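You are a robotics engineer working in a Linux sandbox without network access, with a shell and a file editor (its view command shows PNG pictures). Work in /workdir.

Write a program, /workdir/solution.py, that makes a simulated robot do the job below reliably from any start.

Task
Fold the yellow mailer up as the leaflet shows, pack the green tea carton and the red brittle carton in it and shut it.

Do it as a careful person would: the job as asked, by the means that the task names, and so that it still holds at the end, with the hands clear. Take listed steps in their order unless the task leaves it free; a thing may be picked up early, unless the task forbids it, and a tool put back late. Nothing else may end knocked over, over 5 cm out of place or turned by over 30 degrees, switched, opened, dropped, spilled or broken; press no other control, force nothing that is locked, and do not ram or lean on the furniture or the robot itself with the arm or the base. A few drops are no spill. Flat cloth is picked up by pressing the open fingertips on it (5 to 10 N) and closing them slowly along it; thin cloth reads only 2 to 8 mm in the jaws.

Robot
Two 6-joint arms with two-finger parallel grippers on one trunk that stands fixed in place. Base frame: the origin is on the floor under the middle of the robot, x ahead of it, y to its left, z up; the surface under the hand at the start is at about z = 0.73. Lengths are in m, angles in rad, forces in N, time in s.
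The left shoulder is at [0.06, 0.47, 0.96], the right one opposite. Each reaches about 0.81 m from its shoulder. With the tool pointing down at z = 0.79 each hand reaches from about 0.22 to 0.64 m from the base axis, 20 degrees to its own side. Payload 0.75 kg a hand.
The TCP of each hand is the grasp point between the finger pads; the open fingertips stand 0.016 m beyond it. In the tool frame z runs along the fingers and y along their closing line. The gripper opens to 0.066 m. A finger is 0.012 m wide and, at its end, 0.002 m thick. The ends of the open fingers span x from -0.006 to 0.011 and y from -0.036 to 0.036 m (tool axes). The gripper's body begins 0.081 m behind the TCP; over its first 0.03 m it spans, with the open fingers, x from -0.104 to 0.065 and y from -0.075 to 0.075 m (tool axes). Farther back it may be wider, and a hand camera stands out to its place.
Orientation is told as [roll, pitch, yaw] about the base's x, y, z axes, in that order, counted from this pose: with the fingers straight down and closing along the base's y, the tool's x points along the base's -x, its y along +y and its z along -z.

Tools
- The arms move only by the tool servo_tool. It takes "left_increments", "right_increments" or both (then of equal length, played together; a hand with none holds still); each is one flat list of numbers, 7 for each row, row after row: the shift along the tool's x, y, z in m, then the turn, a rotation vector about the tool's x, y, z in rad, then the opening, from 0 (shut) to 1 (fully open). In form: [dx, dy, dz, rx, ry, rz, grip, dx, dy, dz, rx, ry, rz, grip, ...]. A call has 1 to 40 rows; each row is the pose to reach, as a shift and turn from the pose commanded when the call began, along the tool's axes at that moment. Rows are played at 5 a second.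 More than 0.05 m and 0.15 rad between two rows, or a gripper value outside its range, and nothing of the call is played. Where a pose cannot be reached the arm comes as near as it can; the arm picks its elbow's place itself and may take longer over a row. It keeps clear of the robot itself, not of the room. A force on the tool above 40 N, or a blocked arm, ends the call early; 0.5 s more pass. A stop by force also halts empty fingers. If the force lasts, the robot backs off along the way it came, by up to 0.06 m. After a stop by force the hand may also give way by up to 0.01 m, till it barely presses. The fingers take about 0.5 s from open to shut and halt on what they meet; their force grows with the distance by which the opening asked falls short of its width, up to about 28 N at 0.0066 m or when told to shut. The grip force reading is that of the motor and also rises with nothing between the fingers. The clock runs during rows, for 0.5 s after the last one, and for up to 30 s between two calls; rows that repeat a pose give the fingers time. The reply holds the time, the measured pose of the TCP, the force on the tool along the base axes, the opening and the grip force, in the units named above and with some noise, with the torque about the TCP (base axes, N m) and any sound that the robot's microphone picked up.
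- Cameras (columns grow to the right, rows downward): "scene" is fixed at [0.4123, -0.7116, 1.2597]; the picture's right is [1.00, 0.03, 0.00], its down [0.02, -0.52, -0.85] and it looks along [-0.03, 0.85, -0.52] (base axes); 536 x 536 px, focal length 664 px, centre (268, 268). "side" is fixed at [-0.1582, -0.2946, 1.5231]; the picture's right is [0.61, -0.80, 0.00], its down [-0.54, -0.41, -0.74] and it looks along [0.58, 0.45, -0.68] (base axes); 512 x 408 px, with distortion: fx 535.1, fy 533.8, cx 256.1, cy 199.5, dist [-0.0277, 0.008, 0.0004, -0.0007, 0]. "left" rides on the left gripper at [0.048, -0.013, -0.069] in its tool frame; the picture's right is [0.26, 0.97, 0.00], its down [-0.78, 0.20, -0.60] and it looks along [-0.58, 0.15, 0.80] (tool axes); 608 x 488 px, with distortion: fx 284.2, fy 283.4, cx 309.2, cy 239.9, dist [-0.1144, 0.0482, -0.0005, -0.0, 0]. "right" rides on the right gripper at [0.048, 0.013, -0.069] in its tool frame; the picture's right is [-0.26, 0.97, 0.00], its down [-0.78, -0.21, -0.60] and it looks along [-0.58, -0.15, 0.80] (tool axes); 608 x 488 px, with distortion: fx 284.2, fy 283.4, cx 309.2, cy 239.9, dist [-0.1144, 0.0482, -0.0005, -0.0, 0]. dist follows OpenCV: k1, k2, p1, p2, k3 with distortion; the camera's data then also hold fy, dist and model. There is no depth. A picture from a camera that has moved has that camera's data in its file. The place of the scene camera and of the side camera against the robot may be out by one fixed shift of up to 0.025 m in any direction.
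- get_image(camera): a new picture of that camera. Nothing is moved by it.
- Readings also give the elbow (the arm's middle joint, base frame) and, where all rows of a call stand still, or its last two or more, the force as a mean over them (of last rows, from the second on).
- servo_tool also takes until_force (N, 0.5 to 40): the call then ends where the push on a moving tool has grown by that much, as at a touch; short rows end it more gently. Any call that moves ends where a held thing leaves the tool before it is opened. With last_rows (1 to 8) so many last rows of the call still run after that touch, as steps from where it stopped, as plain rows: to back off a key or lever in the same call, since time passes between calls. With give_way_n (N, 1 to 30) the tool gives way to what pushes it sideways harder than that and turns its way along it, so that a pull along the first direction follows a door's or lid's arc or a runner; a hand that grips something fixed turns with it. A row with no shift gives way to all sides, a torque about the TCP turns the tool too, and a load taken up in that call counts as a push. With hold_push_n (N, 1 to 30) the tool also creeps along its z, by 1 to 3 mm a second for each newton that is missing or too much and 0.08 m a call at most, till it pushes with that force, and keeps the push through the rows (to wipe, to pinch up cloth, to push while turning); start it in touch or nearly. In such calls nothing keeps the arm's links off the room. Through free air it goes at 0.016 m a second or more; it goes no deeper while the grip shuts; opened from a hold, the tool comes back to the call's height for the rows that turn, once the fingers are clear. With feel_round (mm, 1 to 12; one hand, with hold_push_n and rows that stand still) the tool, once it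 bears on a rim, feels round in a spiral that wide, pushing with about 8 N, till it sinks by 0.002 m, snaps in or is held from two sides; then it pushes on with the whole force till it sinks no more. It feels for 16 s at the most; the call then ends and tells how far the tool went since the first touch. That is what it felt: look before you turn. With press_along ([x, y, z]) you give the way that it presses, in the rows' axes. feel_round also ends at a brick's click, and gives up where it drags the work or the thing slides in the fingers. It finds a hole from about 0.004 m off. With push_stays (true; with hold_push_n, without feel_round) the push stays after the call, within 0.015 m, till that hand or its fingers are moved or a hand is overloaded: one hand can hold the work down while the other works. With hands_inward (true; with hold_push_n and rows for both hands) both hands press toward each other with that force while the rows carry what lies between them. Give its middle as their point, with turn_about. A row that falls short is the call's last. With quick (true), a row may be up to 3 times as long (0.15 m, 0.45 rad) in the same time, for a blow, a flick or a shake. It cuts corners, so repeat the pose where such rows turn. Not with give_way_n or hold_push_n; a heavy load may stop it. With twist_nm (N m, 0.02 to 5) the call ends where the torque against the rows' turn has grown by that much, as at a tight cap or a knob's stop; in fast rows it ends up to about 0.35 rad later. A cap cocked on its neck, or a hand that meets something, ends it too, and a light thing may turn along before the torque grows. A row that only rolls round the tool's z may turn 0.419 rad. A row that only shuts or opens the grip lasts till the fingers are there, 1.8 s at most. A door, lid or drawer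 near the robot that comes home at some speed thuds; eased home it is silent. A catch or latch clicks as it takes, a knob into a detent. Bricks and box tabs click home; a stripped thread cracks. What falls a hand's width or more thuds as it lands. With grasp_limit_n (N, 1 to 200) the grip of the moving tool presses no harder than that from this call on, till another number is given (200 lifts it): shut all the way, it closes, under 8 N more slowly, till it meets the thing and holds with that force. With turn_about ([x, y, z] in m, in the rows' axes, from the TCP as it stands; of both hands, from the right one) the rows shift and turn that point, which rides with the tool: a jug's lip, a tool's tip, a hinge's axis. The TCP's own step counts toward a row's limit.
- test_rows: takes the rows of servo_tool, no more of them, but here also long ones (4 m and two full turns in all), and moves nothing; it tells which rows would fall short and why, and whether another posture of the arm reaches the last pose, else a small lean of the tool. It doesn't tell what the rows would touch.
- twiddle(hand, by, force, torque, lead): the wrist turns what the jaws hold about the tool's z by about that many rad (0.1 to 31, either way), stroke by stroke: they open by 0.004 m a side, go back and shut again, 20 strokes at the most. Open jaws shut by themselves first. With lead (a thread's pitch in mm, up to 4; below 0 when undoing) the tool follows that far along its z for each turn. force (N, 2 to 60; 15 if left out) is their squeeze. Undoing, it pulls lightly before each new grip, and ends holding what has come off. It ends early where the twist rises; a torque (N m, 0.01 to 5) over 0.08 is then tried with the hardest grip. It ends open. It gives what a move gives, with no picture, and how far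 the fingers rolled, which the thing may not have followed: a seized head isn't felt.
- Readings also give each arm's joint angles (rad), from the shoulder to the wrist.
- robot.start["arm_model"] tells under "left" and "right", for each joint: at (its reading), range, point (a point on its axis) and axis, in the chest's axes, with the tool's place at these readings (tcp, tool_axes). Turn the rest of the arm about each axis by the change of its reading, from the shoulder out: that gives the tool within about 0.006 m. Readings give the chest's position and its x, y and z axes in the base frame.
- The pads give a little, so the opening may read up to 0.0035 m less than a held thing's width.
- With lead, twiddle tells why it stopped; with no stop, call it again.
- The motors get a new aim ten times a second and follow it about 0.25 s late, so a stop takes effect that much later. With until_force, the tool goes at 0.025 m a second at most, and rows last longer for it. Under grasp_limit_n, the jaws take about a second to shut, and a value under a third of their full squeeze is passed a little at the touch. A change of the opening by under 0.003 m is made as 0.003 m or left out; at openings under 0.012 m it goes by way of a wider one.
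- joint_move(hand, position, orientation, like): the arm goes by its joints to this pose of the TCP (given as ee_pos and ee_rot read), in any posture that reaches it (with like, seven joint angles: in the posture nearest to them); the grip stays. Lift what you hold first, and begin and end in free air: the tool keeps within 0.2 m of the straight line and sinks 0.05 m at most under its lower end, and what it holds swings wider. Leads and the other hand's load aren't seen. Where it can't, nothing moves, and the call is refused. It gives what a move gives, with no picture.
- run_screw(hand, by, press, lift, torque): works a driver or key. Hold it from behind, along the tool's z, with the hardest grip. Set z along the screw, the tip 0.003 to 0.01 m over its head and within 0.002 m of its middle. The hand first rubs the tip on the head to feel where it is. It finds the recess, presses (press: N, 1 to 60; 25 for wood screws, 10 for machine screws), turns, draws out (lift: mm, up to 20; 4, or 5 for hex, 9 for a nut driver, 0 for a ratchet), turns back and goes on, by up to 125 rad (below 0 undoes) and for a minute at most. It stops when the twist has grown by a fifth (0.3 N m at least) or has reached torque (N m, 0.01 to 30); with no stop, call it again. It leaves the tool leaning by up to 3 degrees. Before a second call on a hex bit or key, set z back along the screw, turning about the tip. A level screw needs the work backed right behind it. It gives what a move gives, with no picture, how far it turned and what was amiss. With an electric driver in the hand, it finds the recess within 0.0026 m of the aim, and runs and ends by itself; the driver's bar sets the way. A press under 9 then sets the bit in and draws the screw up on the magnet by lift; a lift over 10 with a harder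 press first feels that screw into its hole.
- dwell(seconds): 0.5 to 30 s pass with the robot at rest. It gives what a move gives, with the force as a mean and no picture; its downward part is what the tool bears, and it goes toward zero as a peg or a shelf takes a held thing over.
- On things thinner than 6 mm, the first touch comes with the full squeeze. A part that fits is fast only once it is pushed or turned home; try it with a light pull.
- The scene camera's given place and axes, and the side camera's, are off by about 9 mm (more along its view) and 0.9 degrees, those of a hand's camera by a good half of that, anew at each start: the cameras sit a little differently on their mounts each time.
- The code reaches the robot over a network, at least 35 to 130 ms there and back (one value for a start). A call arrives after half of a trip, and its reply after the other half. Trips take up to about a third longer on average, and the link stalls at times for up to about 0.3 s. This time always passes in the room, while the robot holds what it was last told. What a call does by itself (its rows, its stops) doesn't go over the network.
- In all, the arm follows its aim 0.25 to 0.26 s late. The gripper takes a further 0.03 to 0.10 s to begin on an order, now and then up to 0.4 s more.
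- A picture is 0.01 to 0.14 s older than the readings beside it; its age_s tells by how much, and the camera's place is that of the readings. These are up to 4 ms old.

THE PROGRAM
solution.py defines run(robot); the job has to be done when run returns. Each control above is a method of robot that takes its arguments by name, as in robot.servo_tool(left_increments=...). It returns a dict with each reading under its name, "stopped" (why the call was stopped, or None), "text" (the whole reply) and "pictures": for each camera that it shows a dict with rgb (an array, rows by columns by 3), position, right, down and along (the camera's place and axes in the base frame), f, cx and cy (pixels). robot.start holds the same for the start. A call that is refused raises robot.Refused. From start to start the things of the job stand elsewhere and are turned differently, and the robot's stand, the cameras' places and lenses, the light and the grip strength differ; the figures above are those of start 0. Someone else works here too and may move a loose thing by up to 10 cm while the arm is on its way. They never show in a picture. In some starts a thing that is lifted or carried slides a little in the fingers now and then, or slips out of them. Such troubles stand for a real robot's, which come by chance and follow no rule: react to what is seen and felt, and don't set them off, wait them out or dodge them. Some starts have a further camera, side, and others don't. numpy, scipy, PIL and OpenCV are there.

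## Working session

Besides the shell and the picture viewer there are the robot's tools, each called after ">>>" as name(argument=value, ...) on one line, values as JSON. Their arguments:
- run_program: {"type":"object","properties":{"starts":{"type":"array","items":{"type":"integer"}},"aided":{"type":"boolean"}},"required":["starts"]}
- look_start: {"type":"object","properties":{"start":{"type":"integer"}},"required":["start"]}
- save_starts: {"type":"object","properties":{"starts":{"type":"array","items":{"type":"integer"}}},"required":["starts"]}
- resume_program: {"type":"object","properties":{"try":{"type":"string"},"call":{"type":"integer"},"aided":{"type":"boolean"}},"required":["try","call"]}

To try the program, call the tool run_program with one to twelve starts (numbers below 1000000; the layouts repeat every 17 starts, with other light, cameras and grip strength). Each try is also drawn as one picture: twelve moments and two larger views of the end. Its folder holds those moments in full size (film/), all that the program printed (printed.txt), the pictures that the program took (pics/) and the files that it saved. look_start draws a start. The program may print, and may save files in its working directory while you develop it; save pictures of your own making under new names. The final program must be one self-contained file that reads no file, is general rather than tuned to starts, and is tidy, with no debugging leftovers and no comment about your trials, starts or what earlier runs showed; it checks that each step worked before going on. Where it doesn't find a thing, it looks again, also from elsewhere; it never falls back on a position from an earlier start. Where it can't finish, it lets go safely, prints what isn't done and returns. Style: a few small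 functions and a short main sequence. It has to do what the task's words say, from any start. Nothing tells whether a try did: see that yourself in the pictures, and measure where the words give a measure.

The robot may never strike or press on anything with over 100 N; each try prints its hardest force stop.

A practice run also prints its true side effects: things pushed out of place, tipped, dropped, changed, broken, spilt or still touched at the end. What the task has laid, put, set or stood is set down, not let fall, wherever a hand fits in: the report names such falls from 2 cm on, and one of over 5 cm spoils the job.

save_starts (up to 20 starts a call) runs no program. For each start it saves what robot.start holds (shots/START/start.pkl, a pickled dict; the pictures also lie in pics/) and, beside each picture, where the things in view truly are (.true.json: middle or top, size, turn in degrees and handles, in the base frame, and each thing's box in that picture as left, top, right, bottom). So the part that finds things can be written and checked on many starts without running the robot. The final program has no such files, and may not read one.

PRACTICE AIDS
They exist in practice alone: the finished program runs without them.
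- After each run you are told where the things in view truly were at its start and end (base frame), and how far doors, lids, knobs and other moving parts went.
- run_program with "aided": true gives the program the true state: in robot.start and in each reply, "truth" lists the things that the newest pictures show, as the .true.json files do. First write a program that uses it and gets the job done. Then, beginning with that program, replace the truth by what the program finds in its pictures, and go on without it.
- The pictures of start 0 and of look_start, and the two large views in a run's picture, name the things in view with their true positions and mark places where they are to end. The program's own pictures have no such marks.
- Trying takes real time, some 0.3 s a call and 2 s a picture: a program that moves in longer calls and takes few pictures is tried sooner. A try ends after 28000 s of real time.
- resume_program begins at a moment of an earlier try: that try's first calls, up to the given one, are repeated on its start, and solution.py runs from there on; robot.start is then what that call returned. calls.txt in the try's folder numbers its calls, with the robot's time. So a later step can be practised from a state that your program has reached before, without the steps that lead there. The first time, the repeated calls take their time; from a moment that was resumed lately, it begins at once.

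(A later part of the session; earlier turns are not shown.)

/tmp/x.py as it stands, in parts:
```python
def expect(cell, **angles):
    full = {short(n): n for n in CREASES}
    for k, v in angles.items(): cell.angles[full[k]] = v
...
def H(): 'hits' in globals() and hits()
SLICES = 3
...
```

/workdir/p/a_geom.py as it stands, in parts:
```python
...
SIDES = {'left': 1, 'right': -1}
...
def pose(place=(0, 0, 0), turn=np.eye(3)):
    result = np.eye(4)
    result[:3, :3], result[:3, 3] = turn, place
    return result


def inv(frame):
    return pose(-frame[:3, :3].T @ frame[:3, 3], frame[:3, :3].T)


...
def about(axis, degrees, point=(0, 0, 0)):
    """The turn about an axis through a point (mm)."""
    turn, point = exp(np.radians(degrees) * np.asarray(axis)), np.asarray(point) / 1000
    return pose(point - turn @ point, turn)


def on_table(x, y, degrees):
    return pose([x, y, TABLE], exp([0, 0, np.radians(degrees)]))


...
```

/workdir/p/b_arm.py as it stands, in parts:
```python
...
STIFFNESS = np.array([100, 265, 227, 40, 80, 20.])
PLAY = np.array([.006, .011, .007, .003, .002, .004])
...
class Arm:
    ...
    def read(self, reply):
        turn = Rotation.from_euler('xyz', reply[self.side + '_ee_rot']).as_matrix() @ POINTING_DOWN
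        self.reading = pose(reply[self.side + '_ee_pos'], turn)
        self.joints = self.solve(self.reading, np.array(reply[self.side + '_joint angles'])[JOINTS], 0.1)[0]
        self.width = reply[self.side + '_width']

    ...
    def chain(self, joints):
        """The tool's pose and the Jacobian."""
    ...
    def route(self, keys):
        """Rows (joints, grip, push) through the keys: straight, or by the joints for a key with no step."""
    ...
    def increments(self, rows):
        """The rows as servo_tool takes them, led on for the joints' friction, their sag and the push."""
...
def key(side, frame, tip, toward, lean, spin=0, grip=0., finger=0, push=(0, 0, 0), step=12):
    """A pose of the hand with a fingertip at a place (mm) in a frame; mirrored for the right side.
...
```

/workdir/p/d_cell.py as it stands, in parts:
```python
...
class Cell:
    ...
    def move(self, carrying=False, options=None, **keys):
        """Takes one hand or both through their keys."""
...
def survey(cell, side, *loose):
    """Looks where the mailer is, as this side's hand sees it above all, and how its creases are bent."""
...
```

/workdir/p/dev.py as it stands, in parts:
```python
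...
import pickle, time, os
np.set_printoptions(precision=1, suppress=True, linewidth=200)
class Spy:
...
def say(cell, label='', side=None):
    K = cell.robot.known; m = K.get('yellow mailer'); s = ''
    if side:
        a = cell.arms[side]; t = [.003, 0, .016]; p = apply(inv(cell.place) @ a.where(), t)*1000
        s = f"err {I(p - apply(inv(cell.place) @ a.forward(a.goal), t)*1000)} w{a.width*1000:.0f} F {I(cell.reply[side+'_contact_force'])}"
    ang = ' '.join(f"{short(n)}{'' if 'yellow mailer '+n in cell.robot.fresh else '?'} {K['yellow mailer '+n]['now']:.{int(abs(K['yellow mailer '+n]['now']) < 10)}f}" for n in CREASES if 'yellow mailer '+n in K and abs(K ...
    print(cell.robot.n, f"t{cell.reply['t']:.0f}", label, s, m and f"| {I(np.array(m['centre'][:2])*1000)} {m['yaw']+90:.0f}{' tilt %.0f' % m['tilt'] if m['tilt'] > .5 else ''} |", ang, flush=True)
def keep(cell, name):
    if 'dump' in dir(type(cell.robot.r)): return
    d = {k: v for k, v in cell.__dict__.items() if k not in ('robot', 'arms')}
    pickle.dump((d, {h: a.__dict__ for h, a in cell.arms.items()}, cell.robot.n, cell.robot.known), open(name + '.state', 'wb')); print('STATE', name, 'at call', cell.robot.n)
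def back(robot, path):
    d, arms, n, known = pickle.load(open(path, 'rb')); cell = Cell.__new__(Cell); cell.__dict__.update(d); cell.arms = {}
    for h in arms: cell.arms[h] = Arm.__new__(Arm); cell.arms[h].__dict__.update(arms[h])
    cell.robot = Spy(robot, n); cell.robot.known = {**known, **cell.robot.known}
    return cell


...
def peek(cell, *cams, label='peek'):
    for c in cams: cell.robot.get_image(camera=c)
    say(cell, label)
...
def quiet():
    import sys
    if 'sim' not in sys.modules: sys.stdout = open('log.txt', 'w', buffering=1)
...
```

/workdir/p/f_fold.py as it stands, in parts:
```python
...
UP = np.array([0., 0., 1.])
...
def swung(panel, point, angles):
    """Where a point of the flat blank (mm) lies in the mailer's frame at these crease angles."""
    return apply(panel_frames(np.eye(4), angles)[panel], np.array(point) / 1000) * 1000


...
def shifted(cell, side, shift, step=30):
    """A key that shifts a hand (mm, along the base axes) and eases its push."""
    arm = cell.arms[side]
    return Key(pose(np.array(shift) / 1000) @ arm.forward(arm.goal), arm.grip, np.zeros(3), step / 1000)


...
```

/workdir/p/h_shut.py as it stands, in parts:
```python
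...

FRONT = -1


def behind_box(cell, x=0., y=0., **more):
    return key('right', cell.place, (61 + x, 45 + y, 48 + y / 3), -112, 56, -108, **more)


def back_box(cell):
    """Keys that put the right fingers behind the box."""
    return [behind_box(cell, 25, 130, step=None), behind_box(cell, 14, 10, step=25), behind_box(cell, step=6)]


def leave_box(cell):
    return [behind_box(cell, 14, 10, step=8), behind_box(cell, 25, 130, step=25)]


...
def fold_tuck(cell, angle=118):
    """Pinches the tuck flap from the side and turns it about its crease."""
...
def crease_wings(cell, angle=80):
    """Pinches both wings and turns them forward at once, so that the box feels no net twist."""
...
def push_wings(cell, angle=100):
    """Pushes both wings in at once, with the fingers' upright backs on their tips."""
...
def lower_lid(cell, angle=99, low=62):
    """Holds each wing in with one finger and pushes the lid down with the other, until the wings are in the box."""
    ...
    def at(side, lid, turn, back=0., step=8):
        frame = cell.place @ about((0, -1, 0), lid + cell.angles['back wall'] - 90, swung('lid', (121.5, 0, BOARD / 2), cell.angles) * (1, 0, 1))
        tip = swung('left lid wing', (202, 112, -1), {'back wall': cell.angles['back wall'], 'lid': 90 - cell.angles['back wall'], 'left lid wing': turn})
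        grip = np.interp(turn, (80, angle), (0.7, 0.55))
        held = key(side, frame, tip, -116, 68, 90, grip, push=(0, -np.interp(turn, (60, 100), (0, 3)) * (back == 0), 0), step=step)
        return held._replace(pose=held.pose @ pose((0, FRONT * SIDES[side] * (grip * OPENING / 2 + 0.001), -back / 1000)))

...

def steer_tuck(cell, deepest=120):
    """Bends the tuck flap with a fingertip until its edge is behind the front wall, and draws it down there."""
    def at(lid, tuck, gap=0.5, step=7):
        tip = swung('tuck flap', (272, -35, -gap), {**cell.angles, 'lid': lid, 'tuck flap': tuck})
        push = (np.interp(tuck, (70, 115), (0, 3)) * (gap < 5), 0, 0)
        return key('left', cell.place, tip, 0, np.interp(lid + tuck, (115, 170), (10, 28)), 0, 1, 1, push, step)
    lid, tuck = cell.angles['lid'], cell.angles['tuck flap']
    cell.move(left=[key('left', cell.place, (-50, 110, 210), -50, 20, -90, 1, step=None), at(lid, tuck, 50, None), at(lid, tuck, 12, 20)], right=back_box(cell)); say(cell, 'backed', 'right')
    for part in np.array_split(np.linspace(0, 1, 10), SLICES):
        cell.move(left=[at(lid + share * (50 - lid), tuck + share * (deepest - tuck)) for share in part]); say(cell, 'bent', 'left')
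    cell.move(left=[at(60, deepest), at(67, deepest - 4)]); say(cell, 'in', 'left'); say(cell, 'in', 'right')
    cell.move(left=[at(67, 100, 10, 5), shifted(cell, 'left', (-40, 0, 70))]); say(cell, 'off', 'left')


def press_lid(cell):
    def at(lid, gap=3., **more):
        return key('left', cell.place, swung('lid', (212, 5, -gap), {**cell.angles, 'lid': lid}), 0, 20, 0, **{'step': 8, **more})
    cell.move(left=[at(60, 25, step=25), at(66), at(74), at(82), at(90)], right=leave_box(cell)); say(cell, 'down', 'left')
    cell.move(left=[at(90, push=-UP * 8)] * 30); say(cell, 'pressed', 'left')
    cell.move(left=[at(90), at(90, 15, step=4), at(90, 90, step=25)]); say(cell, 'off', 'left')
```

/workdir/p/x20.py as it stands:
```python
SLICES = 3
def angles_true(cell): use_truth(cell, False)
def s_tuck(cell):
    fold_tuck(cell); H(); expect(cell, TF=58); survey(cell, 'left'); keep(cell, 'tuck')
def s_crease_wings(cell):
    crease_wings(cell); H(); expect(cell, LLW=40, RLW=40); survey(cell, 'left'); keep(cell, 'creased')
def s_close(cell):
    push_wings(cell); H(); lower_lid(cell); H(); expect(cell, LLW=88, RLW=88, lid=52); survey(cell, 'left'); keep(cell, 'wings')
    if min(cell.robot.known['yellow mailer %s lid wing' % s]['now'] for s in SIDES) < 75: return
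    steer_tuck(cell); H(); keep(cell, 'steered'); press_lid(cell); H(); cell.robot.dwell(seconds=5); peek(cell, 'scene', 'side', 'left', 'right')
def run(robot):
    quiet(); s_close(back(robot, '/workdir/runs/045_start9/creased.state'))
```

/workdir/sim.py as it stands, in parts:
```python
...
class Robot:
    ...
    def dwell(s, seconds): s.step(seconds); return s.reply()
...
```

View /workdir/v/s.png

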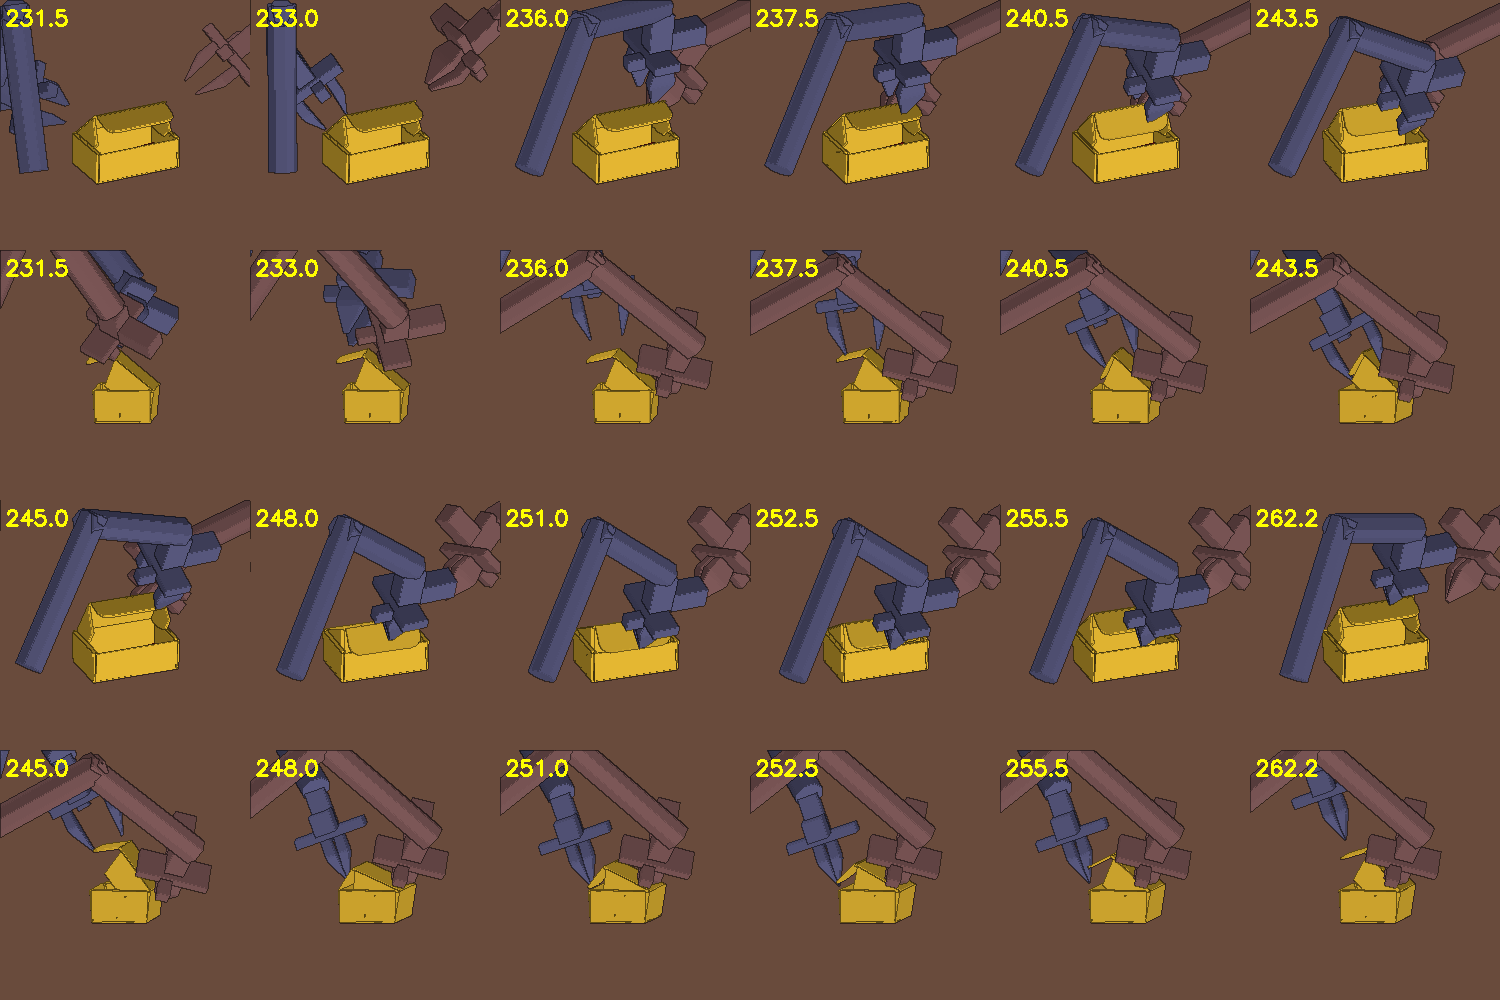

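```bash
cd /workdir && python3 - <<'EOF'
import re
s = open('p/h_shut.py').read()
s = s.replace('FRONT = 1\n', '').replace('FRONT = -1\n', '').replace('(0, FRONT * SIDES[side] * (grip', '(0, -SIDES[side] * (grip')
s = s.replace("""    return key('right', cell.place, (61 + x, 45 + y, 48 + y / 3), -112, 56, -108, **more)""",
"""    \"\"\"A key with the back of the shut right fingers flat along the back wall.\"\"\"
    tip = swung('back wall', (96, 12, -3), cell.angles) + (x, y, y / 3)
    return key('right', cell.place, tip, -114.6, 70, -99, **more)""")
a = s.index('def steer_tuck'); b = s.index('def press_lid')
s = s[:a] + '''def steer_tuck(cell, deepest=120):
    """Bends the tuck flap with one fingertip until its edge is behind the front wall, and lowers the lid with the other."""
    def at(lid, tuck, clear=10., gap=0., step=7):
        angles = {**cell.angles, 'lid': lid + 90 - cell.angles['back wall'], 'tuck flap': tuck}
        front = swung('tuck flap', (np.interp(lid, (55, 70), (272, 266)), -36, -gap), angles)
        x, _, z = swung('lid', (193, -36, -clear - gap), angles) - front
        push = np.array([np.interp(tuck, (70, 115), (0, 3)), 0, -4 * (clear <= 0)]) * (gap == 0)
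        return key('left', cell.place, front, 0, np.degrees(np.arctan2(z, x)), 0, min(1, np.hypot(x, z) / 66), 1, push, step)
    lid, tuck = cell.angles['lid'] + cell.angles['back wall'] - 90, cell.angles['tuck flap']
    cell.move(left=[key('left', cell.place, (-20, 110, 230), -50, 20, -90, 1, step=None), at(lid, tuck, 10, 50, None)], right=back_box(cell)); say(cell, 'backed', 'right')
    cell.move(left=[at(lid, tuck, 10, 12, 20)])
    for part in np.array_split(np.linspace(0, 1, 10), SLICES):
        cell.move(left=[at(lid + share * (50 - lid), tuck + share * (deepest - tuck)) for share in part]); say(cell, 'bent', 'left')
    cell.move(left=[at(50, deepest, 2), at(54, deepest, 0), at(62, deepest, 0)]); say(cell, 'in', 'left')
    cell.move(left=[at(70, deepest - 6, 0)] * 2); say(cell, 'in', 'left'); say(cell, 'in', 'right')
    cell.move(left=[at(70, 100, 0, 4, 5), at(70, 100, 0, 15), shifted(cell, 'left', (-20, 0, 70))]); say(cell, 'off', 'left')


''' + s[b:]
open('p/h_shut.py', 'w').write(s)
EOF
cat p/x13.py p/x20.py > /tmp/x.py; for mu in .4 1.0; do python3 rep.py /tmp/x.py "load('wings', kc=.02, mu=$mu); use_truth(cell); r.film(1.5); steer_tuck(cell); H(); press_lid(cell); H(); r.dwell(5); peek(cell,'scene'); sheet.update(k=12, views=[(150,25),(-90,5)])"; done
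```

```text
Traceback (most recent call last):
  File "/workdir/rep.py", line 30, in <module>
    try: exec(sys.argv[2])
         ~~~~^^^^^^^^^^^^^
  File "<string>", line 1, in <module>
  File "/workdir/p/h_shut.py", line 99, in steer_tuck
    cell.move(left=[key('left', cell.place, (-20, 110, 230), -50, 20, -90, 1, step=None), at(lid, tuck, 10, 50, None)], right=back_box(cell)); say(cell, 'backed', 'right')
    ~~~~~~~~~^^^^^^^^^^^^^^^^^^^^^^^^^^^^^^^^^^^^^^^^^^^^^^^^^^^^^^^^^^^^^^^^^^^^^^^^^^^^^^^^^^^^^^^^^^^^^^^^^^^^^^^^^^^^^^^^^^^^^^^^^^^^^^^^
  File "/workdir/p/d_cell.py", line 26, in move
    routes = {side: self.arms[side].route(way) for side, way in keys.items()}
                    ~~~~~~~~~~~~~~~~~~~~~^^^^^
  File "/workdir/p/b_arm.py", line 96, in route
    raise Trouble(f'the {self.side} hand cannot reach {key.pose[:3, 3].round(3)}')
Trouble: the right hand cannot reach [0.5 0.  0.8]
Traceback (most recent call last):
  File "/workdir/rep.py", line 30, in <module>
    try: exec(sys.argv[2])
         ~~~~^^^^^^^^^^^^^
  File "<string>", line 1, in <module>
  File "/workdir/p/h_shut.py", line 99, in steer_tuck
    cell.move(left=[key('left', cell.place, (-20, 110, 230), -50, 20, -90, 1, step=None), at(lid, tuck, 10, 50, None)], right=back_box(cell)); say(cell, 'backed', 'right')
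    ~~~~~~~~~^^^^^^^^^^^^^^^^^^^^^^^^^^^^^^^^^^^^^^^^^^^^^^^^^^^^^^^^^^^^^^^^^^^^^^^^^^^^^^^^^^^^^^^^^^^^^^^^^^^^^^^^^^^^^^^^^^^^^^^^^^^^^^^^
  File "/workdir/p/d_cell.py", line 26, in move
    routes = {side: self.arms[side].route(way) for side, way in keys.items()}
                    ~~~~~~~~~~~~~~~~~~~~~^^^^^
  File "/workdir/p/b_arm.py", line 96, in route
    raise Trouble(f'the {self.side} hand cannot reach {key.pose[:3, 3].round(3)}')
Trouble: the right hand cannot reach [0.5 0.  0.8]
```

```bash
cd /workdir && cat >> p/dev.py <<'EOF'
def dry(cell, step, *args):
    "plans a step without moving: smallest joint margin, least elbow bend and wrist bend of each arm"
    import copy
    c = copy.copy(cell); c.arms = copy.deepcopy(cell.arms); c.angles = dict(cell.angles); J = {s: [] for s in SIDES}
    def move(carrying=False, options=None, **keys):
        for side, way in keys.items():
            for k in way:
                rows = c.arms[side].route([k]); c.arms[side].increments(rows)
                J[side] += [r[0] for r in (rows if k.step else rows[-1:])]
    c.move = move; g = globals(); old = g['say'], g['survey']; g['say'] = g['survey'] = lambda *a, **k: None
    try: step(c, *args)
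    except Trouble as e: return 'X' + str(e)[4]
    finally: g['say'], g['survey'] = old
    out = []
    for s, q in J.items():
        if q: q = np.array(q); m = np.minimum(q - c.arms[s].limits[0], c.arms[s].limits[1] - q).min(0); out.append(f'{s[0]}{m.min()*57.3:.0f}j{m.argmin()}w{np.abs(q[:, 4]).min()*57.3:.0f}')
    return ' '.join(out)
EOF
cat > /tmp/e1.py <<'EOF'
def scan():
    A = dict(cell.angles); A['back wall'] = 90
    for x in (.32, .335, .35, .365, .38):
        for y in (.0, .03, .06):
            cell.place = on_table(x, y, 0); out = []
            for step, ang in ((fold_tuck, dict(lid=0, TF=0)), (crease_wings, dict(lid=0)), (push_wings, dict(lid=0, LLW=41, RLW=41)), (lower_lid, dict(lid=0)), (steer_tuck, dict(lid=54, TF=58)), (press_lid, dict(lid=68))):
                cell.angles = dict(A); expect(cell, **ang); out.append(dry(cell, step if step is not press_lid else lambda c: (c.move(right=back_box(c)), press_lid(c))))
            print(x, y, ' | '.join(out))
EOF
cat p/x13.py p/x20.py /tmp/e1.py > /tmp/x.py; time python3 rep.py /tmp/x.py "load('wings', kc=.02, mu=.4); use_truth(cell); scan()"
```

```text
0.32 0.0 l31j1w64 r28j5w51 | l47j1w28 r47j1w28 | l48j1w40 r48j1w40 | l31j1w39 r31j1w39 | l22j1w52 r10j1w69 | l30j1w51 r10j1w69
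0.32 0.03 l32j1w67 r29j5w48 | l50j1w26 r42j1w30 | l51j1w39 r44j1w41 | l30j2w41 r29j1w36 | l28j1w51 r8j1w68 | l35j1w51 r8j1w68
0.32 0.06 l33j1w70 r31j5w46 | l52j1w24 r38j1w33 | l54j2w39 r40j1w42 | l28j2w44 r27j1w33 | l33j1w50 r5j1w66 | l39j1w47 r5j1w66
0.335 0.0 l30j1w64 r30j5w51 | l45j1w29 r45j1w29 | l46j1w41 r46j1w41 | l29j1w39 r29j1w39 | l20j1w53 r8j1w70 | l29j1w51 r8j1w70
0.335 0.03 l31j1w67 r31j5w49 | l48j1w27 r41j1w31 | l49j1w41 r43j1w43 | l31j1w41 r27j1w36 | l27j1w51 r6j1w69 | l34j1w51 r6j1w69
0.335 0.06 l32j1w70 r33j5w46 | l51j1w25 r37j1w34 | l53j1w40 r39j1w44 | l31j2w44 r25j1w33 | l32j1w51 r3j1w67 | l38j1w47 r3j1w67
0.35 0.0 l29j1w64 r32j5w52 | l43j1w30 r43j1w30 | l45j1w43 r45j1w43 | l27j1w39 r27j1w39 | l18j1w53 r6j1w71 | l28j1w52 r6j1w71
0.35 0.03 l30j1w67 r33j5w49 | l46j1w28 r40j1w32 | l48j1w42 r41j1w44 | l29j1w41 r25j1w36 | l25j1w52 r4j1w70 | l33j1w51 r4j1w70
0.35 0.06 l31j1w70 r32j1w47 | l49j1w26 r36j1w35 | l51j1w42 r37j1w45 | l30j1w44 r23j1w33 | Xr | Xr
0.365 0.0 l28j1w64 r34j5w52 | l41j1w31 r41j1w31 | l43j1w44 r43j1w44 | l25j1w39 r25j1w39 | l16j1w54 r4j1w72 | l27j1w52 r4j1w72
0.365 0.03 l29j1w67 r33j1w50 | l44j1w29 r38j1w33 | l46j1w44 r39j1w46 | l27j1w41 r23j1w36 | l23j1w52 r1j1w71 | l32j1w52 r1j1w71
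0.365 0.06 l30j1w70 r30j1w47 | l47j1w27 r34j1w36 | l49j1w43 r35j1w47 | l28j1w44 r20j1w33 | Xr | Xr
0.38 0.0 l27j1w64 r33j1w53 | l39j1w32 r39j1w32 | l41j1w46 r41j1w46 | l23j1w39 r23j1w39 | l13j1w54 r1j1w74 | l26j1w53 r1j1w74
0.38 0.03 l28j1w67 r31j1w50 | l42j1w30 r36j1w34 | l44j1w45 r38j1w47 | l25j1w41 r21j1w36 | Xr | Xr
0.38 0.06 l29j1w70 r29j1w48 | l45j1w28 r33j1w37 | l47j1w45 r34j1w49 | l26j1w44 r18j1w33 | Xr | Xr
real	0m14.670s
user	0m14.794s
sys	0m0.076s
```

```bash
cd /workdir && python3 - <<'EOF'
s = open('p/h_shut.py').read()
s = s.replace("shut right fingers flat", "shut left fingers flat").replace("return key('right', cell.place, tip, -114.6", "return key('left', cell.place, tip, -114.6").replace('put the right fingers behind', 'put the left fingers behind')
a = s.index('def steer_tuck')
s = s[:a] + '''def over_box(cell, tip, lean, *more, **named):
    """A key for the right hand from above, with the jaws along x and the front fingertip at a place."""
    frame = cell.place @ pose(tip / 1000) @ about((1, 0, 0), 12)
    return key('right', frame, (0, 0, 0), 0, lean, 0, *more, **named)


def steer_tuck(cell, deepest=120):
    """Bends the tuck flap with one fingertip until its edge is behind the front wall, and lowers the lid with the other."""
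    def at(lid, tuck, clear=10., gap=0., step=7):
        angles = {**cell.angles, 'lid': lid + 90 - cell.angles['back wall'], 'tuck flap': tuck}
        front = swung('tuck flap', (np.interp(lid, (55, 70), (272, 266)), 36, -gap), angles)
        x, _, z = swung('lid', (193, 36, -clear - gap), angles) - front
        push = np.array([np.interp(tuck, (70, 115), (0, 3)), 0, -4 * (clear <= 0)]) * (gap == 0)
        return over_box(cell, front, np.degrees(np.arctan2(z, x)), min(1, np.hypot(x, z) / 66), 1, push, step)
    lid, tuck = cell.angles['lid'] + cell.angles['back wall'] - 90, cell.angles['tuck flap']
    cell.move(right=[key('right', cell.place, (-20, 110, 230), -50, 20, -90, 1, step=None), at(lid, tuck, 10, 50, None)], left=back_box(cell)); say(cell, 'backed', 'left')
    cell.move(right=[at(lid, tuck, 10, 12, 20)])
    for part in np.array_split(np.linspace(0, 1, 10), SLICES):
        cell.move(right=[at(lid + share * (50 - lid), tuck + share * (deepest - tuck)) for share in part]); say(cell, 'bent', 'right')
    cell.move(right=[at(50, deepest, 2), at(54, deepest, 0), at(62, deepest, 0)]); say(cell, 'in', 'right')
    cell.move(right=[at(70, deepest - 6, 0)] * 2); say(cell, 'in', 'right'); say(cell, 'in', 'left')
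    cell.move(right=[at(70, 100, 0, 4, 5), at(70, 100, 0, 15)]); cell.move(right=[shifted(cell, 'right', (-20, 0, 70))], left=leave_box(cell)); say(cell, 'off', 'right')


def press_lid(cell):
    def at(lid, gap=3., **more):
        return over_box(cell, swung('lid', (212, 0, -gap), {**cell.angles, 'lid': lid + 90 - cell.angles['back wall']}), 12, **{'step': 8, **more})
    cell.move(right=[at(60, 25, step=25), at(66), at(74), at(82), at(90)]); say(cell, 'down', 'right')
    cell.move(right=[at(90, push=-UP * 8)] * 30); say(cell, 'pressed', 'right')
    cell.move(right=[at(90), at(90, 15, step=4), at(90, 90, step=25)]); say(cell, 'off', 'right')
'''
open('p/h_shut.py', 'w').write(s)
EOF
sed -i 's/c.move(right=back_box(c)), press_lid(c)/c.move(right=[over_box(c, np.array([-40,36,190.]), 20, step=None)]), press_lid(c)/; s/for y in (.0, .03, .06)/for y in (.03, .06, .09)/; s/(.32, .335, .35, .365, .38)/(.335, .36, .385)/' /tmp/e1.py
cat p/x13.py p/x20.py /tmp/e1.py > /tmp/x.py; python3 rep.py /tmp/x.py "load('wings', kc=.02, mu=.4); use_truth(cell); scan()"; for mu in 1.0 .4; do python3 rep.py /tmp/x.py "load('wings', kc=.02, mu=$mu); use_truth(cell); r.film(1.5); steer_tuck(cell); H(); press_lid(cell); H(); r.dwell(5); peek(cell,'scene'); sheet.update(k=12, views=[(150,25),(-90,5)])"; done
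```

```text
0.335 0.03 l31j1w67 r31j5w49 | l48j1w27 r41j1w31 | l49j1w41 r43j1w43 | l31j1w41 r27j1w36 | l11j1w72 r23j1w48 | r29j1w46
0.335 0.06 l32j1w70 r33j5w46 | l51j1w25 r37j1w34 | l53j1w40 r39j1w44 | l31j2w44 r25j1w33 | l12j1w73 r15j1w53 | r24j1w51
0.335 0.09 l33j1w73 r31j1w44 | l52j2w23 r32j1w36 | l54j2w40 r34j1w45 | l29j2w47 r22j1w29 | Xr | r13j1w56
0.36 0.03 l30j1w67 r33j1w50 | l45j1w28 r39j1w33 | l47j1w43 r40j1w45 | l28j1w41 r24j1w36 | l7j1w73 r20j1w48 | r27j1w47
0.36 0.06 l31j1w70 r31j1w47 | l47j1w26 r35j1w35 | l50j1w43 r36j1w46 | l29j1w44 r21j1w33 | l9j1w75 r11j1w53 | r22j1w52
0.36 0.09 l32j1w73 r28j1w45 | l49j1w25 r30j1w38 | l53j1w42 r32j1w48 | l30j1w47 r18j1w30 | Xr | Xr
0.385 0.03 l28j1w67 r30j1w51 | l41j1w30 r36j1w35 | l44j1w46 r37j1w48 | l24j1w41 r20j1w36 | l3j1w75 r17j1w48 | r25j1w49
0.385 0.06 l29j1w70 r28j1w48 | l44j1w28 r32j1w37 | l47j1w45 r33j1w49 | l25j1w44 r17j1w33 | Xr | r19j1w54
0.385 0.09 l30j1w73 r25j1w46 | l46j1w26 r27j1w41 | l49j1w45 r28j1w51 | l27j1w47 r14j1w30 | Xr | XrTraceback (most recent call last):
  File "/workdir/rep.py", line 30, in <module>
    try: exec(sys.argv[2])
         ~~~~^^^^^^^^^^^^^
  File "<string>", line 1, in <module>
  File "/workdir/p/h_shut.py", line 105, in steer_tuck
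    cell.move(right=[key('right', cell.place, (-20, 110, 230), -50, 20, -90, 1, step=None), at(lid, tuck, 10, 50, None)], left=back_box(cell)); say(cell, 'backed', 'left')
    ~~~~~~~~~^^^^^^^^^^^^^^^^^^^^^^^^^^^^^^^^^^^^^^^^^^^^^^^^^^^^^^^^^^^^^^^^^^^^^^^^^^^^^^^^^^^^^^^^^^^^^^^^^^^^^^^^^^^^^^^^^^^^^^^^^^^^^^^^^
  File "/workdir/p/d_cell.py", line 26, in move
    routes = {side: self.arms[side].route(way) for side, way in keys.items()}
                    ~~~~~~~~~~~~~~~~~~~~~^^^^^
  File "/workdir/p/b_arm.py", line 88, in route
    way = [joints, self.posture(key.pose)]
                   ~~~~~~~~~~~~^^^^^^^^^^
  File "/workdir/p/b_arm.py", line 77, in posture
    raise Trouble(f'the {self.side} hand cannot reach {target[:3, 3].round(3)}')
Trouble: the right hand cannot reach [0.3 0.1 0.9]
Traceback (most recent call last):
  File "/workdir/rep.py", line 30, in <module>
    try: exec(sys.argv[2])
         ~~~~^^^^^^^^^^^^^
  File "<string>", line 1, in <module>
  File "/workdir/p/h_shut.py", line 105, in steer_tuck
    cell.move(right=[key('right', cell.place, (-20, 110, 230), -50, 20, -90, 1, step=None), at(lid, tuck, 10, 50, None)], left=back_box(cell)); say(cell, 'backed', 'left')
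    ~~~~~~~~~^^^^^^^^^^^^^^^^^^^^^^^^^^^^^^^^^^^^^^^^^^^^^^^^^^^^^^^^^^^^^^^^^^^^^^^^^^^^^^^^^^^^^^^^^^^^^^^^^^^^^^^^^^^^^^^^^^^^^^^^^^^^^^^^^
  File "/workdir/p/d_cell.py", line 26, in move
    routes = {side: self.arms[side].route(way) for side, way in keys.items()}
                    ~~~~~~~~~~~~~~~~~~~~~^^^^^
  File "/workdir/p/b_arm.py", line 88, in route
    way = [joints, self.posture(key.pose)]
                   ~~~~~~~~~~~~^^^^^^^^^^
  File "/workdir/p/b_arm.py", line 77, in posture
    raise Trouble(f'the {self.side} hand cannot reach {target[:3, 3].round(3)}')
Trouble: the right hand cannot reach [0.3 0.1 0.9]
```

```bash
cd /workdir && sed -i "s/about((1, 0, 0), 12)/about((1, 0, 0), 19)/; s/(96, 12, -3)/(96, -4, -3)/; s/(272, 266)), 36, -gap/(272, 266)), 20, -gap/; s/(193, 36, -clear/(193, 20, -clear/" p/h_shut.py
cat p/x13.py p/x20.py /tmp/e1.py > /tmp/x.py; python3 rep.py /tmp/x.py "load('wings', kc=.02, mu=.4); use_truth(cell); scan()" | cut -d'|' -f1,5,6; for mu in 1.0 .4; do python3 rep.py /tmp/x.py "load('wings', kc=.02, mu=$mu); use_truth(cell); r.film(1.5); steer_tuck(cell); H(); press_lid(cell); H(); r.dwell(5); peek(cell,'scene'); sheet.update(k=12, views=[(150,25),(90,5)])" 2>&1 | tail -20; done
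```

```text
0.335 0.03 l31j1w67 r31j5w49 | l10j1w71 r30j1w36 | r32j1w35
0.335 0.06 l32j1w70 r33j5w46 | l12j1w72 r25j1w40 | r28j1w39
0.335 0.09 l33j1w73 r31j1w44 | l13j1w74 r18j1w45 | r23j1w44
0.36 0.03 l30j1w67 r33j1w50 | l6j1w73 r29j1w35 | r31j1w36
0.36 0.06 l31j1w70 r31j1w47 | l8j1w74 r23j1w40 | r26j1w41
0.36 0.09 l32j1w73 r28j1w45 | l10j1w76 r15j1w45 | r20j1w46
0.385 0.03 l28j1w67 r30j1w51 | l2j1w75 r26j1w35 | r29j1w38
0.385 0.06 l29j1w70 r28j1w48 | l4j1w76 r19j1w40 | r24j1w42
0.385 0.09 l30j1w73 r25j1w46 | l7j1w78 r10j1w45 | r17j1w48
1 t238 backed err 0,0,0 w-2 F 20,-8,-10 | 373,65 -4 | FW 86 BW 84 lid 54 TF 56 LFE 89 LBE 89 LOW 89 LWT 90 LIW 89 LLW 87 RFE 89 RBE 89 ROW 89 RWT 89 RIW 90 RLW 87
3 t240 bent err -3,1,1 w66 F 14,25,1 | 374,66 -4 | TF 75
4 t241 bent err -2,1,2 w62 F 9,22,0 | 374,66 -4 | TF 96
5 t243 bent err -1,1,4 w51 F 2,11,4 | 374,66 -4 | TF 116
6 t244 in err -3,3,3 w42 F -3,0,12 | 375,67 -4 | lid 69 TF 112
7 t245 in err -3,3,3 w43 F -2,1,11 | 375,67 -4 | lid 77 TF 105
7 t245 in err 3,0,2 w-2 F 17,-7,-8 | 375,67 -4 | 
9 t249 off err 0,0,0 w66 F 1,-1,-6 | 372,67 -4 | lid 80 TF 91
   HITS l.rail/LOW ~5mm l.rail/LWT ~7mm l.rail/BW ~7mm l.rail/LBE ~7mm l.cam/table ~12mm TF/r.f 5 BW/l.f 4 l.cam/BW ~12mm lid/r.f 9 l.rail/LIW ~12mm
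10 t252 down err 6,7,21 w-2 F 0,-4,18 | 370,74 -4 | FW 83 BW 81 lid 84 TF 86
11 t259 pressed err -19,7,-6 w-2 F -2,3,9 | 349,76 -4 | FW 81 lid 102 TF 76 LWT 88 LIW 92 RIW 92
12 t261 off err -6,3,0 w-2 F -1,0,-6 | 349,75 -4 | 
   HITS lid/r.f 9
13 t261 peek  | 343,77 -4 | 
1 t238 backed err 0,0,0 w-2 F 20,-8,-10 | 373,65 -4 | FW 86 BW 84 lid 54 TF 56 LFE 89 LBE 89 LOW 89 LWT 90 LIW 89 LLW 87 RFE 89 RBE 89 ROW 89 RWT 89 RIW 90 RLW 87
3 t240 bent err -3,2,2 w66 F 14,25,1 | 373,65 -4 | TF 76
4 t241 bent err -2,2,3 w62 F 10,22,1 | 374,66 -4 | TF 96
5 t243 bent err -2,2,4 w51 F 2,11,4 | 374,66 -4 | TF 115
6 t244 in err -1,2,2 w41 F -1,2,10 | 374,66 -4 | lid 69
7 t245 in err -1,3,1 w43 F -1,2,9 | 375,66 -4 | lid 77 TF 109
7 t245 in err 2,0,1 w-2 F 17,-8,-8 | 375,66 -4 | 
9 t249 off err 0,0,0 w66 F 1,-1,-6 | 373,66 -4 | TF 92
   HITS l.rail/LOW ~5mm l.rail/LWT ~7mm l.rail/BW ~7mm l.rail/LBE ~8mm l.cam/table ~12mm TF/r.f 5 BW/l.f 4 lid/r.f 6
10 t252 down err 2,3,7 w-2 F 2,0,10 | 370,68 -4 | FW 82 lid 90 TF 86
11 t259 pressed err -10,3,-5 w-2 F 0,1,9 | 369,68 -4 | lid 97 TF 81
12 t261 off err -7,3,0 w-2 F -2,0,-6 | 368,68 -4 | 
   HITS lid/r.f 5
13 t261 peek  | 363,69 -5 | 
```

```bash
cd /workdir && sed -i "s/(96, -4, -3)/(96, 8, -3)/; s/(272, 266)), 20, -gap/(272, 266)), 30, -gap/; s/(193, 20, -clear/(193, 30, -clear/; s/at(90, push=-UP \* 8)\] \* 30/at(90, push=-UP * 4)] * 30/" p/h_shut.py
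cat > p/x20.py <<'EOF'
SLICES = 3
def s_tuck(cell):
    fold_tuck(cell); H(); expect(cell, TF=58); survey(cell, 'left'); keep(cell, 'tuck')
def s_crease_wings(cell):
    crease_wings(cell); H(); expect(cell, LLW=40, RLW=40); survey(cell, 'left'); keep(cell, 'creased')
def s_close(cell):
    push_wings(cell); H(); keep(cell, 'pushed'); lower_lid(cell); H(); expect(cell, LLW=88, RLW=88, lid=52); survey(cell, 'right'); keep(cell, 'wings')
    if min(cell.robot.known['yellow mailer %s lid wing' % s]['now'] for s in SIDES) < 75: return
    steer_tuck(cell); H(); expect(cell, TF=92, lid=75); survey(cell, 'right'); keep(cell, 'steered'); press_lid(cell); H(); cell.robot.dwell(seconds=5)
    expect(cell, TF=90, lid=88); survey(cell, 'right'); keep(cell, 'shut'); cell.robot.dwell(seconds=10); peek(cell, 'scene', 'side', 'left', 'right')
def run(robot):
    quiet(); s_close(back(robot, '/workdir/runs/045_start9/creased.state'))
EOF
cat p/x13.py p/x20.py > /tmp/x.py; python3 rep.py /tmp/x.py "load('creased', kc=.02, mu=.6); use_truth(cell); s_close(cell)" | tail -22; ./mkp p/x13.py p/x20.py
```

```text
1 t212 far err 1,1,0 w-2 F -12,13,3 | 376,64 -4 | FW 86 BW 81 lid 2.3 TF 56 LFE 89 LBE 89 LOW 89 LWT 90 LIW 89 LLW 99 RFE 89 RBE 89 ROW 89 RWT 89 RIW 90 RLW 104
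   HITS LLW/l.f 3 RLW/r.f 3
3 t218 at wings err 0,0,1 w46 F 17,-3,-4 | 375,64 -4 | LLW 53 RLW 55
4 t220 near err 0,1,0 w46 F 18,-2,-6 | 375,64 -4 | lid 6.1 LLW 77 RLW 80
4 t220 near err 1,-1,0 w46 F -17,-14,6 | 375,64 -4 | 
5 t221 near err 0,1,-1 w36 F 18,-1,-6 | 375,64 -4 | LLW 98 RLW 101
5 t221 near err 1,-1,-1 w36 F -17,-16,6 | 375,64 -4 | 
6 t223 lowered err 0,1,0 w36 F 16,-1,-6 | 374,65 -3 | lid 23
7 t225 lowered err -1,0,0 w36 F 13,0,-6 | 374,65 -4 | lid 42 LLW 101 RLW 104
8 t226 lowered err -1,0,0 w36 F 12,0,-7 | 374,65 -4 | BW 83 lid 61
9 t231 wings free err 0,0,0 w36 F 12,-5,-8 | 374,65 -4 | lid 52 LLW 87 RLW 87
   HITS LLW/l.f 3 RLW/r.f 4
13   SEE 207 0.71 373,65,-4 moved -1,0,0 vs 0,0,0 
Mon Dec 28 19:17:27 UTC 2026Traceback (most recent call last):
  File "/workdir/rep.py", line 30, in <module>
    try: exec(sys.argv[2])
         ~~~~^^^^^^^^^^^^^
  File "<string>", line 1, in <module>
  File "/tmp/x.py", line 61, in s_close
    steer_tuck(cell); H(); expect(cell, TF=92, lid=75); survey(cell, 'right'); keep(cell, 'steered'); press_lid(cell); H(); cell.robot.dwell(seconds=5)
    ~~~~~~~~~~^^^^^^
  File "/workdir/p/h_shut.py", line 105, in steer_tuck
    cell.move(right=[key('right', cell.place, (-20, 110, 230), -50, 20, -90, 1, step=None), at(lid, tuck, 10, 50, None)], left=back_box(cell)); say(cell, 'backed', 'left')
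    ~~~~~~~~~^^^^^^^^^^^^^^^^^^^^^^^^^^^^^^^^^^^^^^^^^^^^^^^^^^^^^^^^^^^^^^^^^^^^^^^^^^^^^^^^^^^^^^^^^^^^^^^^^^^^^^^^^^^^^^^^^^^^^^^^^^^^^^^^^
  File "/workdir/p/d_cell.py", line 26, in move
    routes = {side: self.arms[side].route(way) for side, way in keys.items()}
                    ~~~~~~~~~~~~~~~~~~~~~^^^^^
  File "/workdir/p/b_arm.py", line 88, in route
    way = [joints, self.posture(key.pose)]
                   ~~~~~~~~~~~~^^^^^^^^^^
  File "/workdir/p/b_arm.py", line 77, in posture
    raise Trouble(f'the {self.side} hand cannot reach {target[:3, 3].round(3)}')
Trouble: the right hand cannot reach [0.3 0.1 0.9]
```

```bash
cd /workdir && sed -i 's/np.set_printoptions(precision=1,/np.set_printoptions(precision=3,/' p/dev.py && cat p/x13.py p/x20.py > /tmp/x.py; python3 rep.py /tmp/x.py "
load('wings', kc=.02, mu=.6); use_truth(cell); cell.place = on_table(.373,.065,-4); expect(cell, lid=52, BW=83)
for lid in (44, 50, 56):
  for gap in (50, 12, 0):
    tuck = 56; clear=10
    angles = {**cell.angles, 'lid': lid + 90 - cell.angles['back wall'], 'tuck flap': tuck}
    front = swung('tuck flap', (np.interp(lid, (55, 70), (272, 266)), 30, -gap), angles)
    x, _, z = swung('lid', (193, 30, -clear - gap), angles) - front
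    k = over_box(cell, front, np.degrees(np.arctan2(z, x)), min(1, np.hypot(x, z) / 66), 1)
    print(lid, gap, front, x, z, ghost(cell, 'right', k))
"
```

```text
Traceback (most recent call last):
  File "/workdir/rep.py", line 30, in <module>
    try: exec(sys.argv[2])
         ~~~~^^^^^^^^^^^^^
  File "<string>", line 10, in <module>
  File "/workdir/p/dev.py", line 84, in ghost
    try: q = arm.posture(k.pose)
             ~~~~~~~~~~~^^^^^^^^
  File "/workdir/p/b_arm.py", line 74, in posture
    joints, reached = self.solve(target, np.array([0.9, 0.5, 1.2, swing, 1.2, roll]))
                      ~~~~~~~~~~^^^^^^^^^^^^^^^^^^^^^^^^^^^^^^^^^^^^^^^^^^^^^^^^^^^^^
  File "/workdir/p/b_arm.py", line 63, in solve
    miss = gap(target, frame)
TypeError: 'int' object is not callable
```

```bash
cd /workdir && python3 rep.py /tmp/x.py "
load('wings', kc=.02, mu=.6); use_truth(cell); cell.place = on_table(.373,.065,-4); expect(cell, lid=52, BW=83)
for lid in (44, 50, 56):
  for g in (50, 12, 0):
    tuck = 56; clear=10
    angles = {**cell.angles, 'lid': lid + 90 - cell.angles['back wall'], 'tuck flap': tuck}
    front = swung('tuck flap', (np.interp(lid, (55, 70), (272, 266)), 30, -g), angles)
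    x, _, z = swung('lid', (193, 30, -clear - g), angles) - front
    k = over_box(cell, front, np.degrees(np.arctan2(z, x)), min(1, np.hypot(x, z) / 66), 1)
    print(lid, g, front.round(), round(x), round(z), ghost(cell, 'right', k))
"
```

```text
44 50 [-61.  30. 188.] 120 -29 X
44 12 [-54.  30. 151.] 86 -17 X
44 0 [-52.  30. 139.] 75 -14 X
50 50 [-73.  30. 175.] 122 -16 77N[59,57,27,15,83,-28]
50 12 [-62.  30. 138.] 87 -8 53N[59,57,34,14,75,-30]
50 0 [-59.  30. 127.] 76 -6 49N[59,57,36,13,73,-30]
56 50 [-83.  30. 160.] 123 -3 38N[62,50,43,9,71,-26]
56 12 [-69.  30. 125.] 87 1 35N[61,52,46,8,65,-27]
56 0 [-64.  30. 113.] 76 2 34N[61,52,47,7,63,-27]
```

```bash
cd /workdir && python3 - <<'EOF'
s = open('p/h_shut.py').read()
a = s.index('def over_box'); b = s.index('def steer_tuck')
s = s[:a] + '''def over_box(cell, tip, tilt, width=0., push=(0, 0, 0), step=8):
    """A key for the right hand from above, with the jaws along x and the front fingertip at a place."""
    frame = cell.place @ pose(tip / 1000) @ about((0, -1, 0), tilt)
    held = key('right', frame, (width / 2, 0, 2), -90, 32, -90, width / 66, step=step)
    return held._replace(push=cell.place[:3, :3] @ push)


''' + s[b:]
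s = s.replace("(272, 266)), 30, -gap", "(272, 266)), 28, -gap").replace("(193, 30, -clear", "(193, 28, -clear")
s = s.replace("np.degrees(np.arctan2(z, x)), min(1, np.hypot(x, z) / 66), 1, push, step)", "max(0, np.degrees(np.arctan2(z, x))), min(66, np.hypot(x, z)), push, step)")
s = s.replace("12, **{'step': 8, **more})", "5, **more)")
open('p/h_shut.py', 'w').write(s)
s = open('p/dev.py').read()
s = s.replace("out.append(f'{s[0]}{m.min()*57.3:.0f}j{m.argmin()}w{np.abs(q[:, 4]).min()*57.3:.0f}')", "G = max(np.linalg.norm(np.array(list(product((1, -1), repeat=6))) @ (np.linalg.inv(c.arms[s].chain(j)[1].T)[:3] * STIFFNESS * PLAY).T, axis=1).max() for j in q[::3]); out.append(f'{s[0]}{m.min()*57.3:.0f}j{m.argmin()} {G:.0f}N')")
open('p/dev.py', 'w').write(s)
EOF
sed -i 's/lid=54, TF=58/lid=48, TF=58/' /tmp/e1.py
cat p/x13.py p/x20.py /tmp/e1.py > /tmp/x.py; python3 rep.py /tmp/x.py "load('wings', kc=.02, mu=.4); use_truth(cell); scan()";  python3 rep.py /tmp/x.py "load('creased', kc=.02, mu=.6); use_truth(cell); s_close(cell)" | tail -18; ./mkp p/x13.py p/x20.py
```

```text
0.335 0.03 l31j1 15N r31j5 16N | l48j1 16N r41j1 17N | l49j1 16N r43j1 17N | l31j1 17N r27j1 18N | l10j1 20N r34j1 19N | r35j1 18N
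0.335 0.06 l32j1 15N r33j5 16N | l51j1 15N r37j1 18N | l53j1 15N r39j1 18N | l31j2 17N r25j1 19N | l12j1 19N r30j1 21N | r31j1 19N
0.335 0.09 l33j1 16N r31j1 17N | l52j2 15N r32j1 20N | l54j2 15N r34j1 19N | l29j2 17N r22j1 20N | l14j1 18N r25j1 24N | r27j1 22N
0.36 0.03 l30j1 15N r33j1 16N | l45j1 16N r39j1 17N | l47j1 16N r40j1 17N | l28j1 18N r24j1 19N | l7j1 22N r33j1 19N | r33j1 18N
0.36 0.06 l31j1 15N r31j1 17N | l47j1 16N r35j1 19N | l50j1 16N r36j1 19N | l29j1 18N r21j1 20N | l9j1 20N r28j1 22N | r29j1 20N
0.36 0.09 l32j1 15N r28j1 17N | l49j1 16N r30j1 21N | l53j1 15N r32j1 20N | l30j1 17N r18j1 22N | l11j1 19N r22j1 26N | r25j1 23N
0.385 0.03 l28j1 16N r30j1 17N | l41j1 17N r36j1 19N | l44j1 17N r37j1 18N | l24j1 20N r20j1 21N | l3j1 25N r30j1 21N | r31j1 19N
0.385 0.06 l29j1 16N r28j1 17N | l44j1 17N r32j1 20N | l47j1 16N r33j1 20N | l25j1 19N r17j1 22N | l5j1 23N r25j1 24N | r27j1 21N
0.385 0.09 l30j1 15N r25j1 18N | l46j1 16N r27j1 22N | l49j1 16N r28j1 22N | l27j1 19N r14j1 25N | l7j1 22N r19j1 30N | r22j1 25N
   HITS LLW/l.f 3 RLW/r.f 4
13   SEE 207 0.71 373,65,-4 moved -1,0,0 vs 0,0,0 
14 t238 backed err 1,0,0 w-2 F 20,-8,-10 | 373,65 -4 | 
16 t240 bent err -2,1,1 w66 F 12,18,-1 | 373,65 -4 | TF 77
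17 t241 bent err 0,1,3 w62 F 9,17,-1 | 373,66 -4 | TF 98
18 t243 bent err 0,1,4 w51 F 6,16,0 | 373,66 -4 | TF 117
19 t244 in err -1,2,2 w41 F -1,2,12 | 373,66 -4 | lid 68
20 t245 in err -2,2,1 w43 F -1,3,11 | 373,66 -4 | lid 77 TF 109
20 t245 in err 2,0,1 w-2 F 17,-7,-8 | 373,66 -4 | 
22 t249 off err 0,0,0 w66 F 1,-1,-7 | 372,66 -4 | TF 92
   HITS BW/l.f 4 TF/r.f 5 lid/r.f 7 r.cam/TF ~10mm r.cam/lid ~11mm
26   SEE 150 0.72 373,67,-4 moved 0,2,0 vs 1,0,0 TF 85(92)
27 t253 down err 1,3,7 w-2 F 1,0,10 | 368,68 -4 | FW 83 lid 90 TF 86
28 t259 pressed err -6,1,-3 w-2 F -1,0,8 | 364,69 -3 | BW 86 lid 95 TF 83
29 t261 off err -5,2,0 w-2 F 0,0,-6 | 362,69 -3 | 
   HITS lid/r.f 4
34   SEE 118 0.60 359,72,-4 moved -14,5,0 vs 1,1,0 lid 89(95) TF 92(83) ROW 81(89)
39 t261 peek  | 348,73 -5 | 
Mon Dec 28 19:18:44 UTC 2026
```

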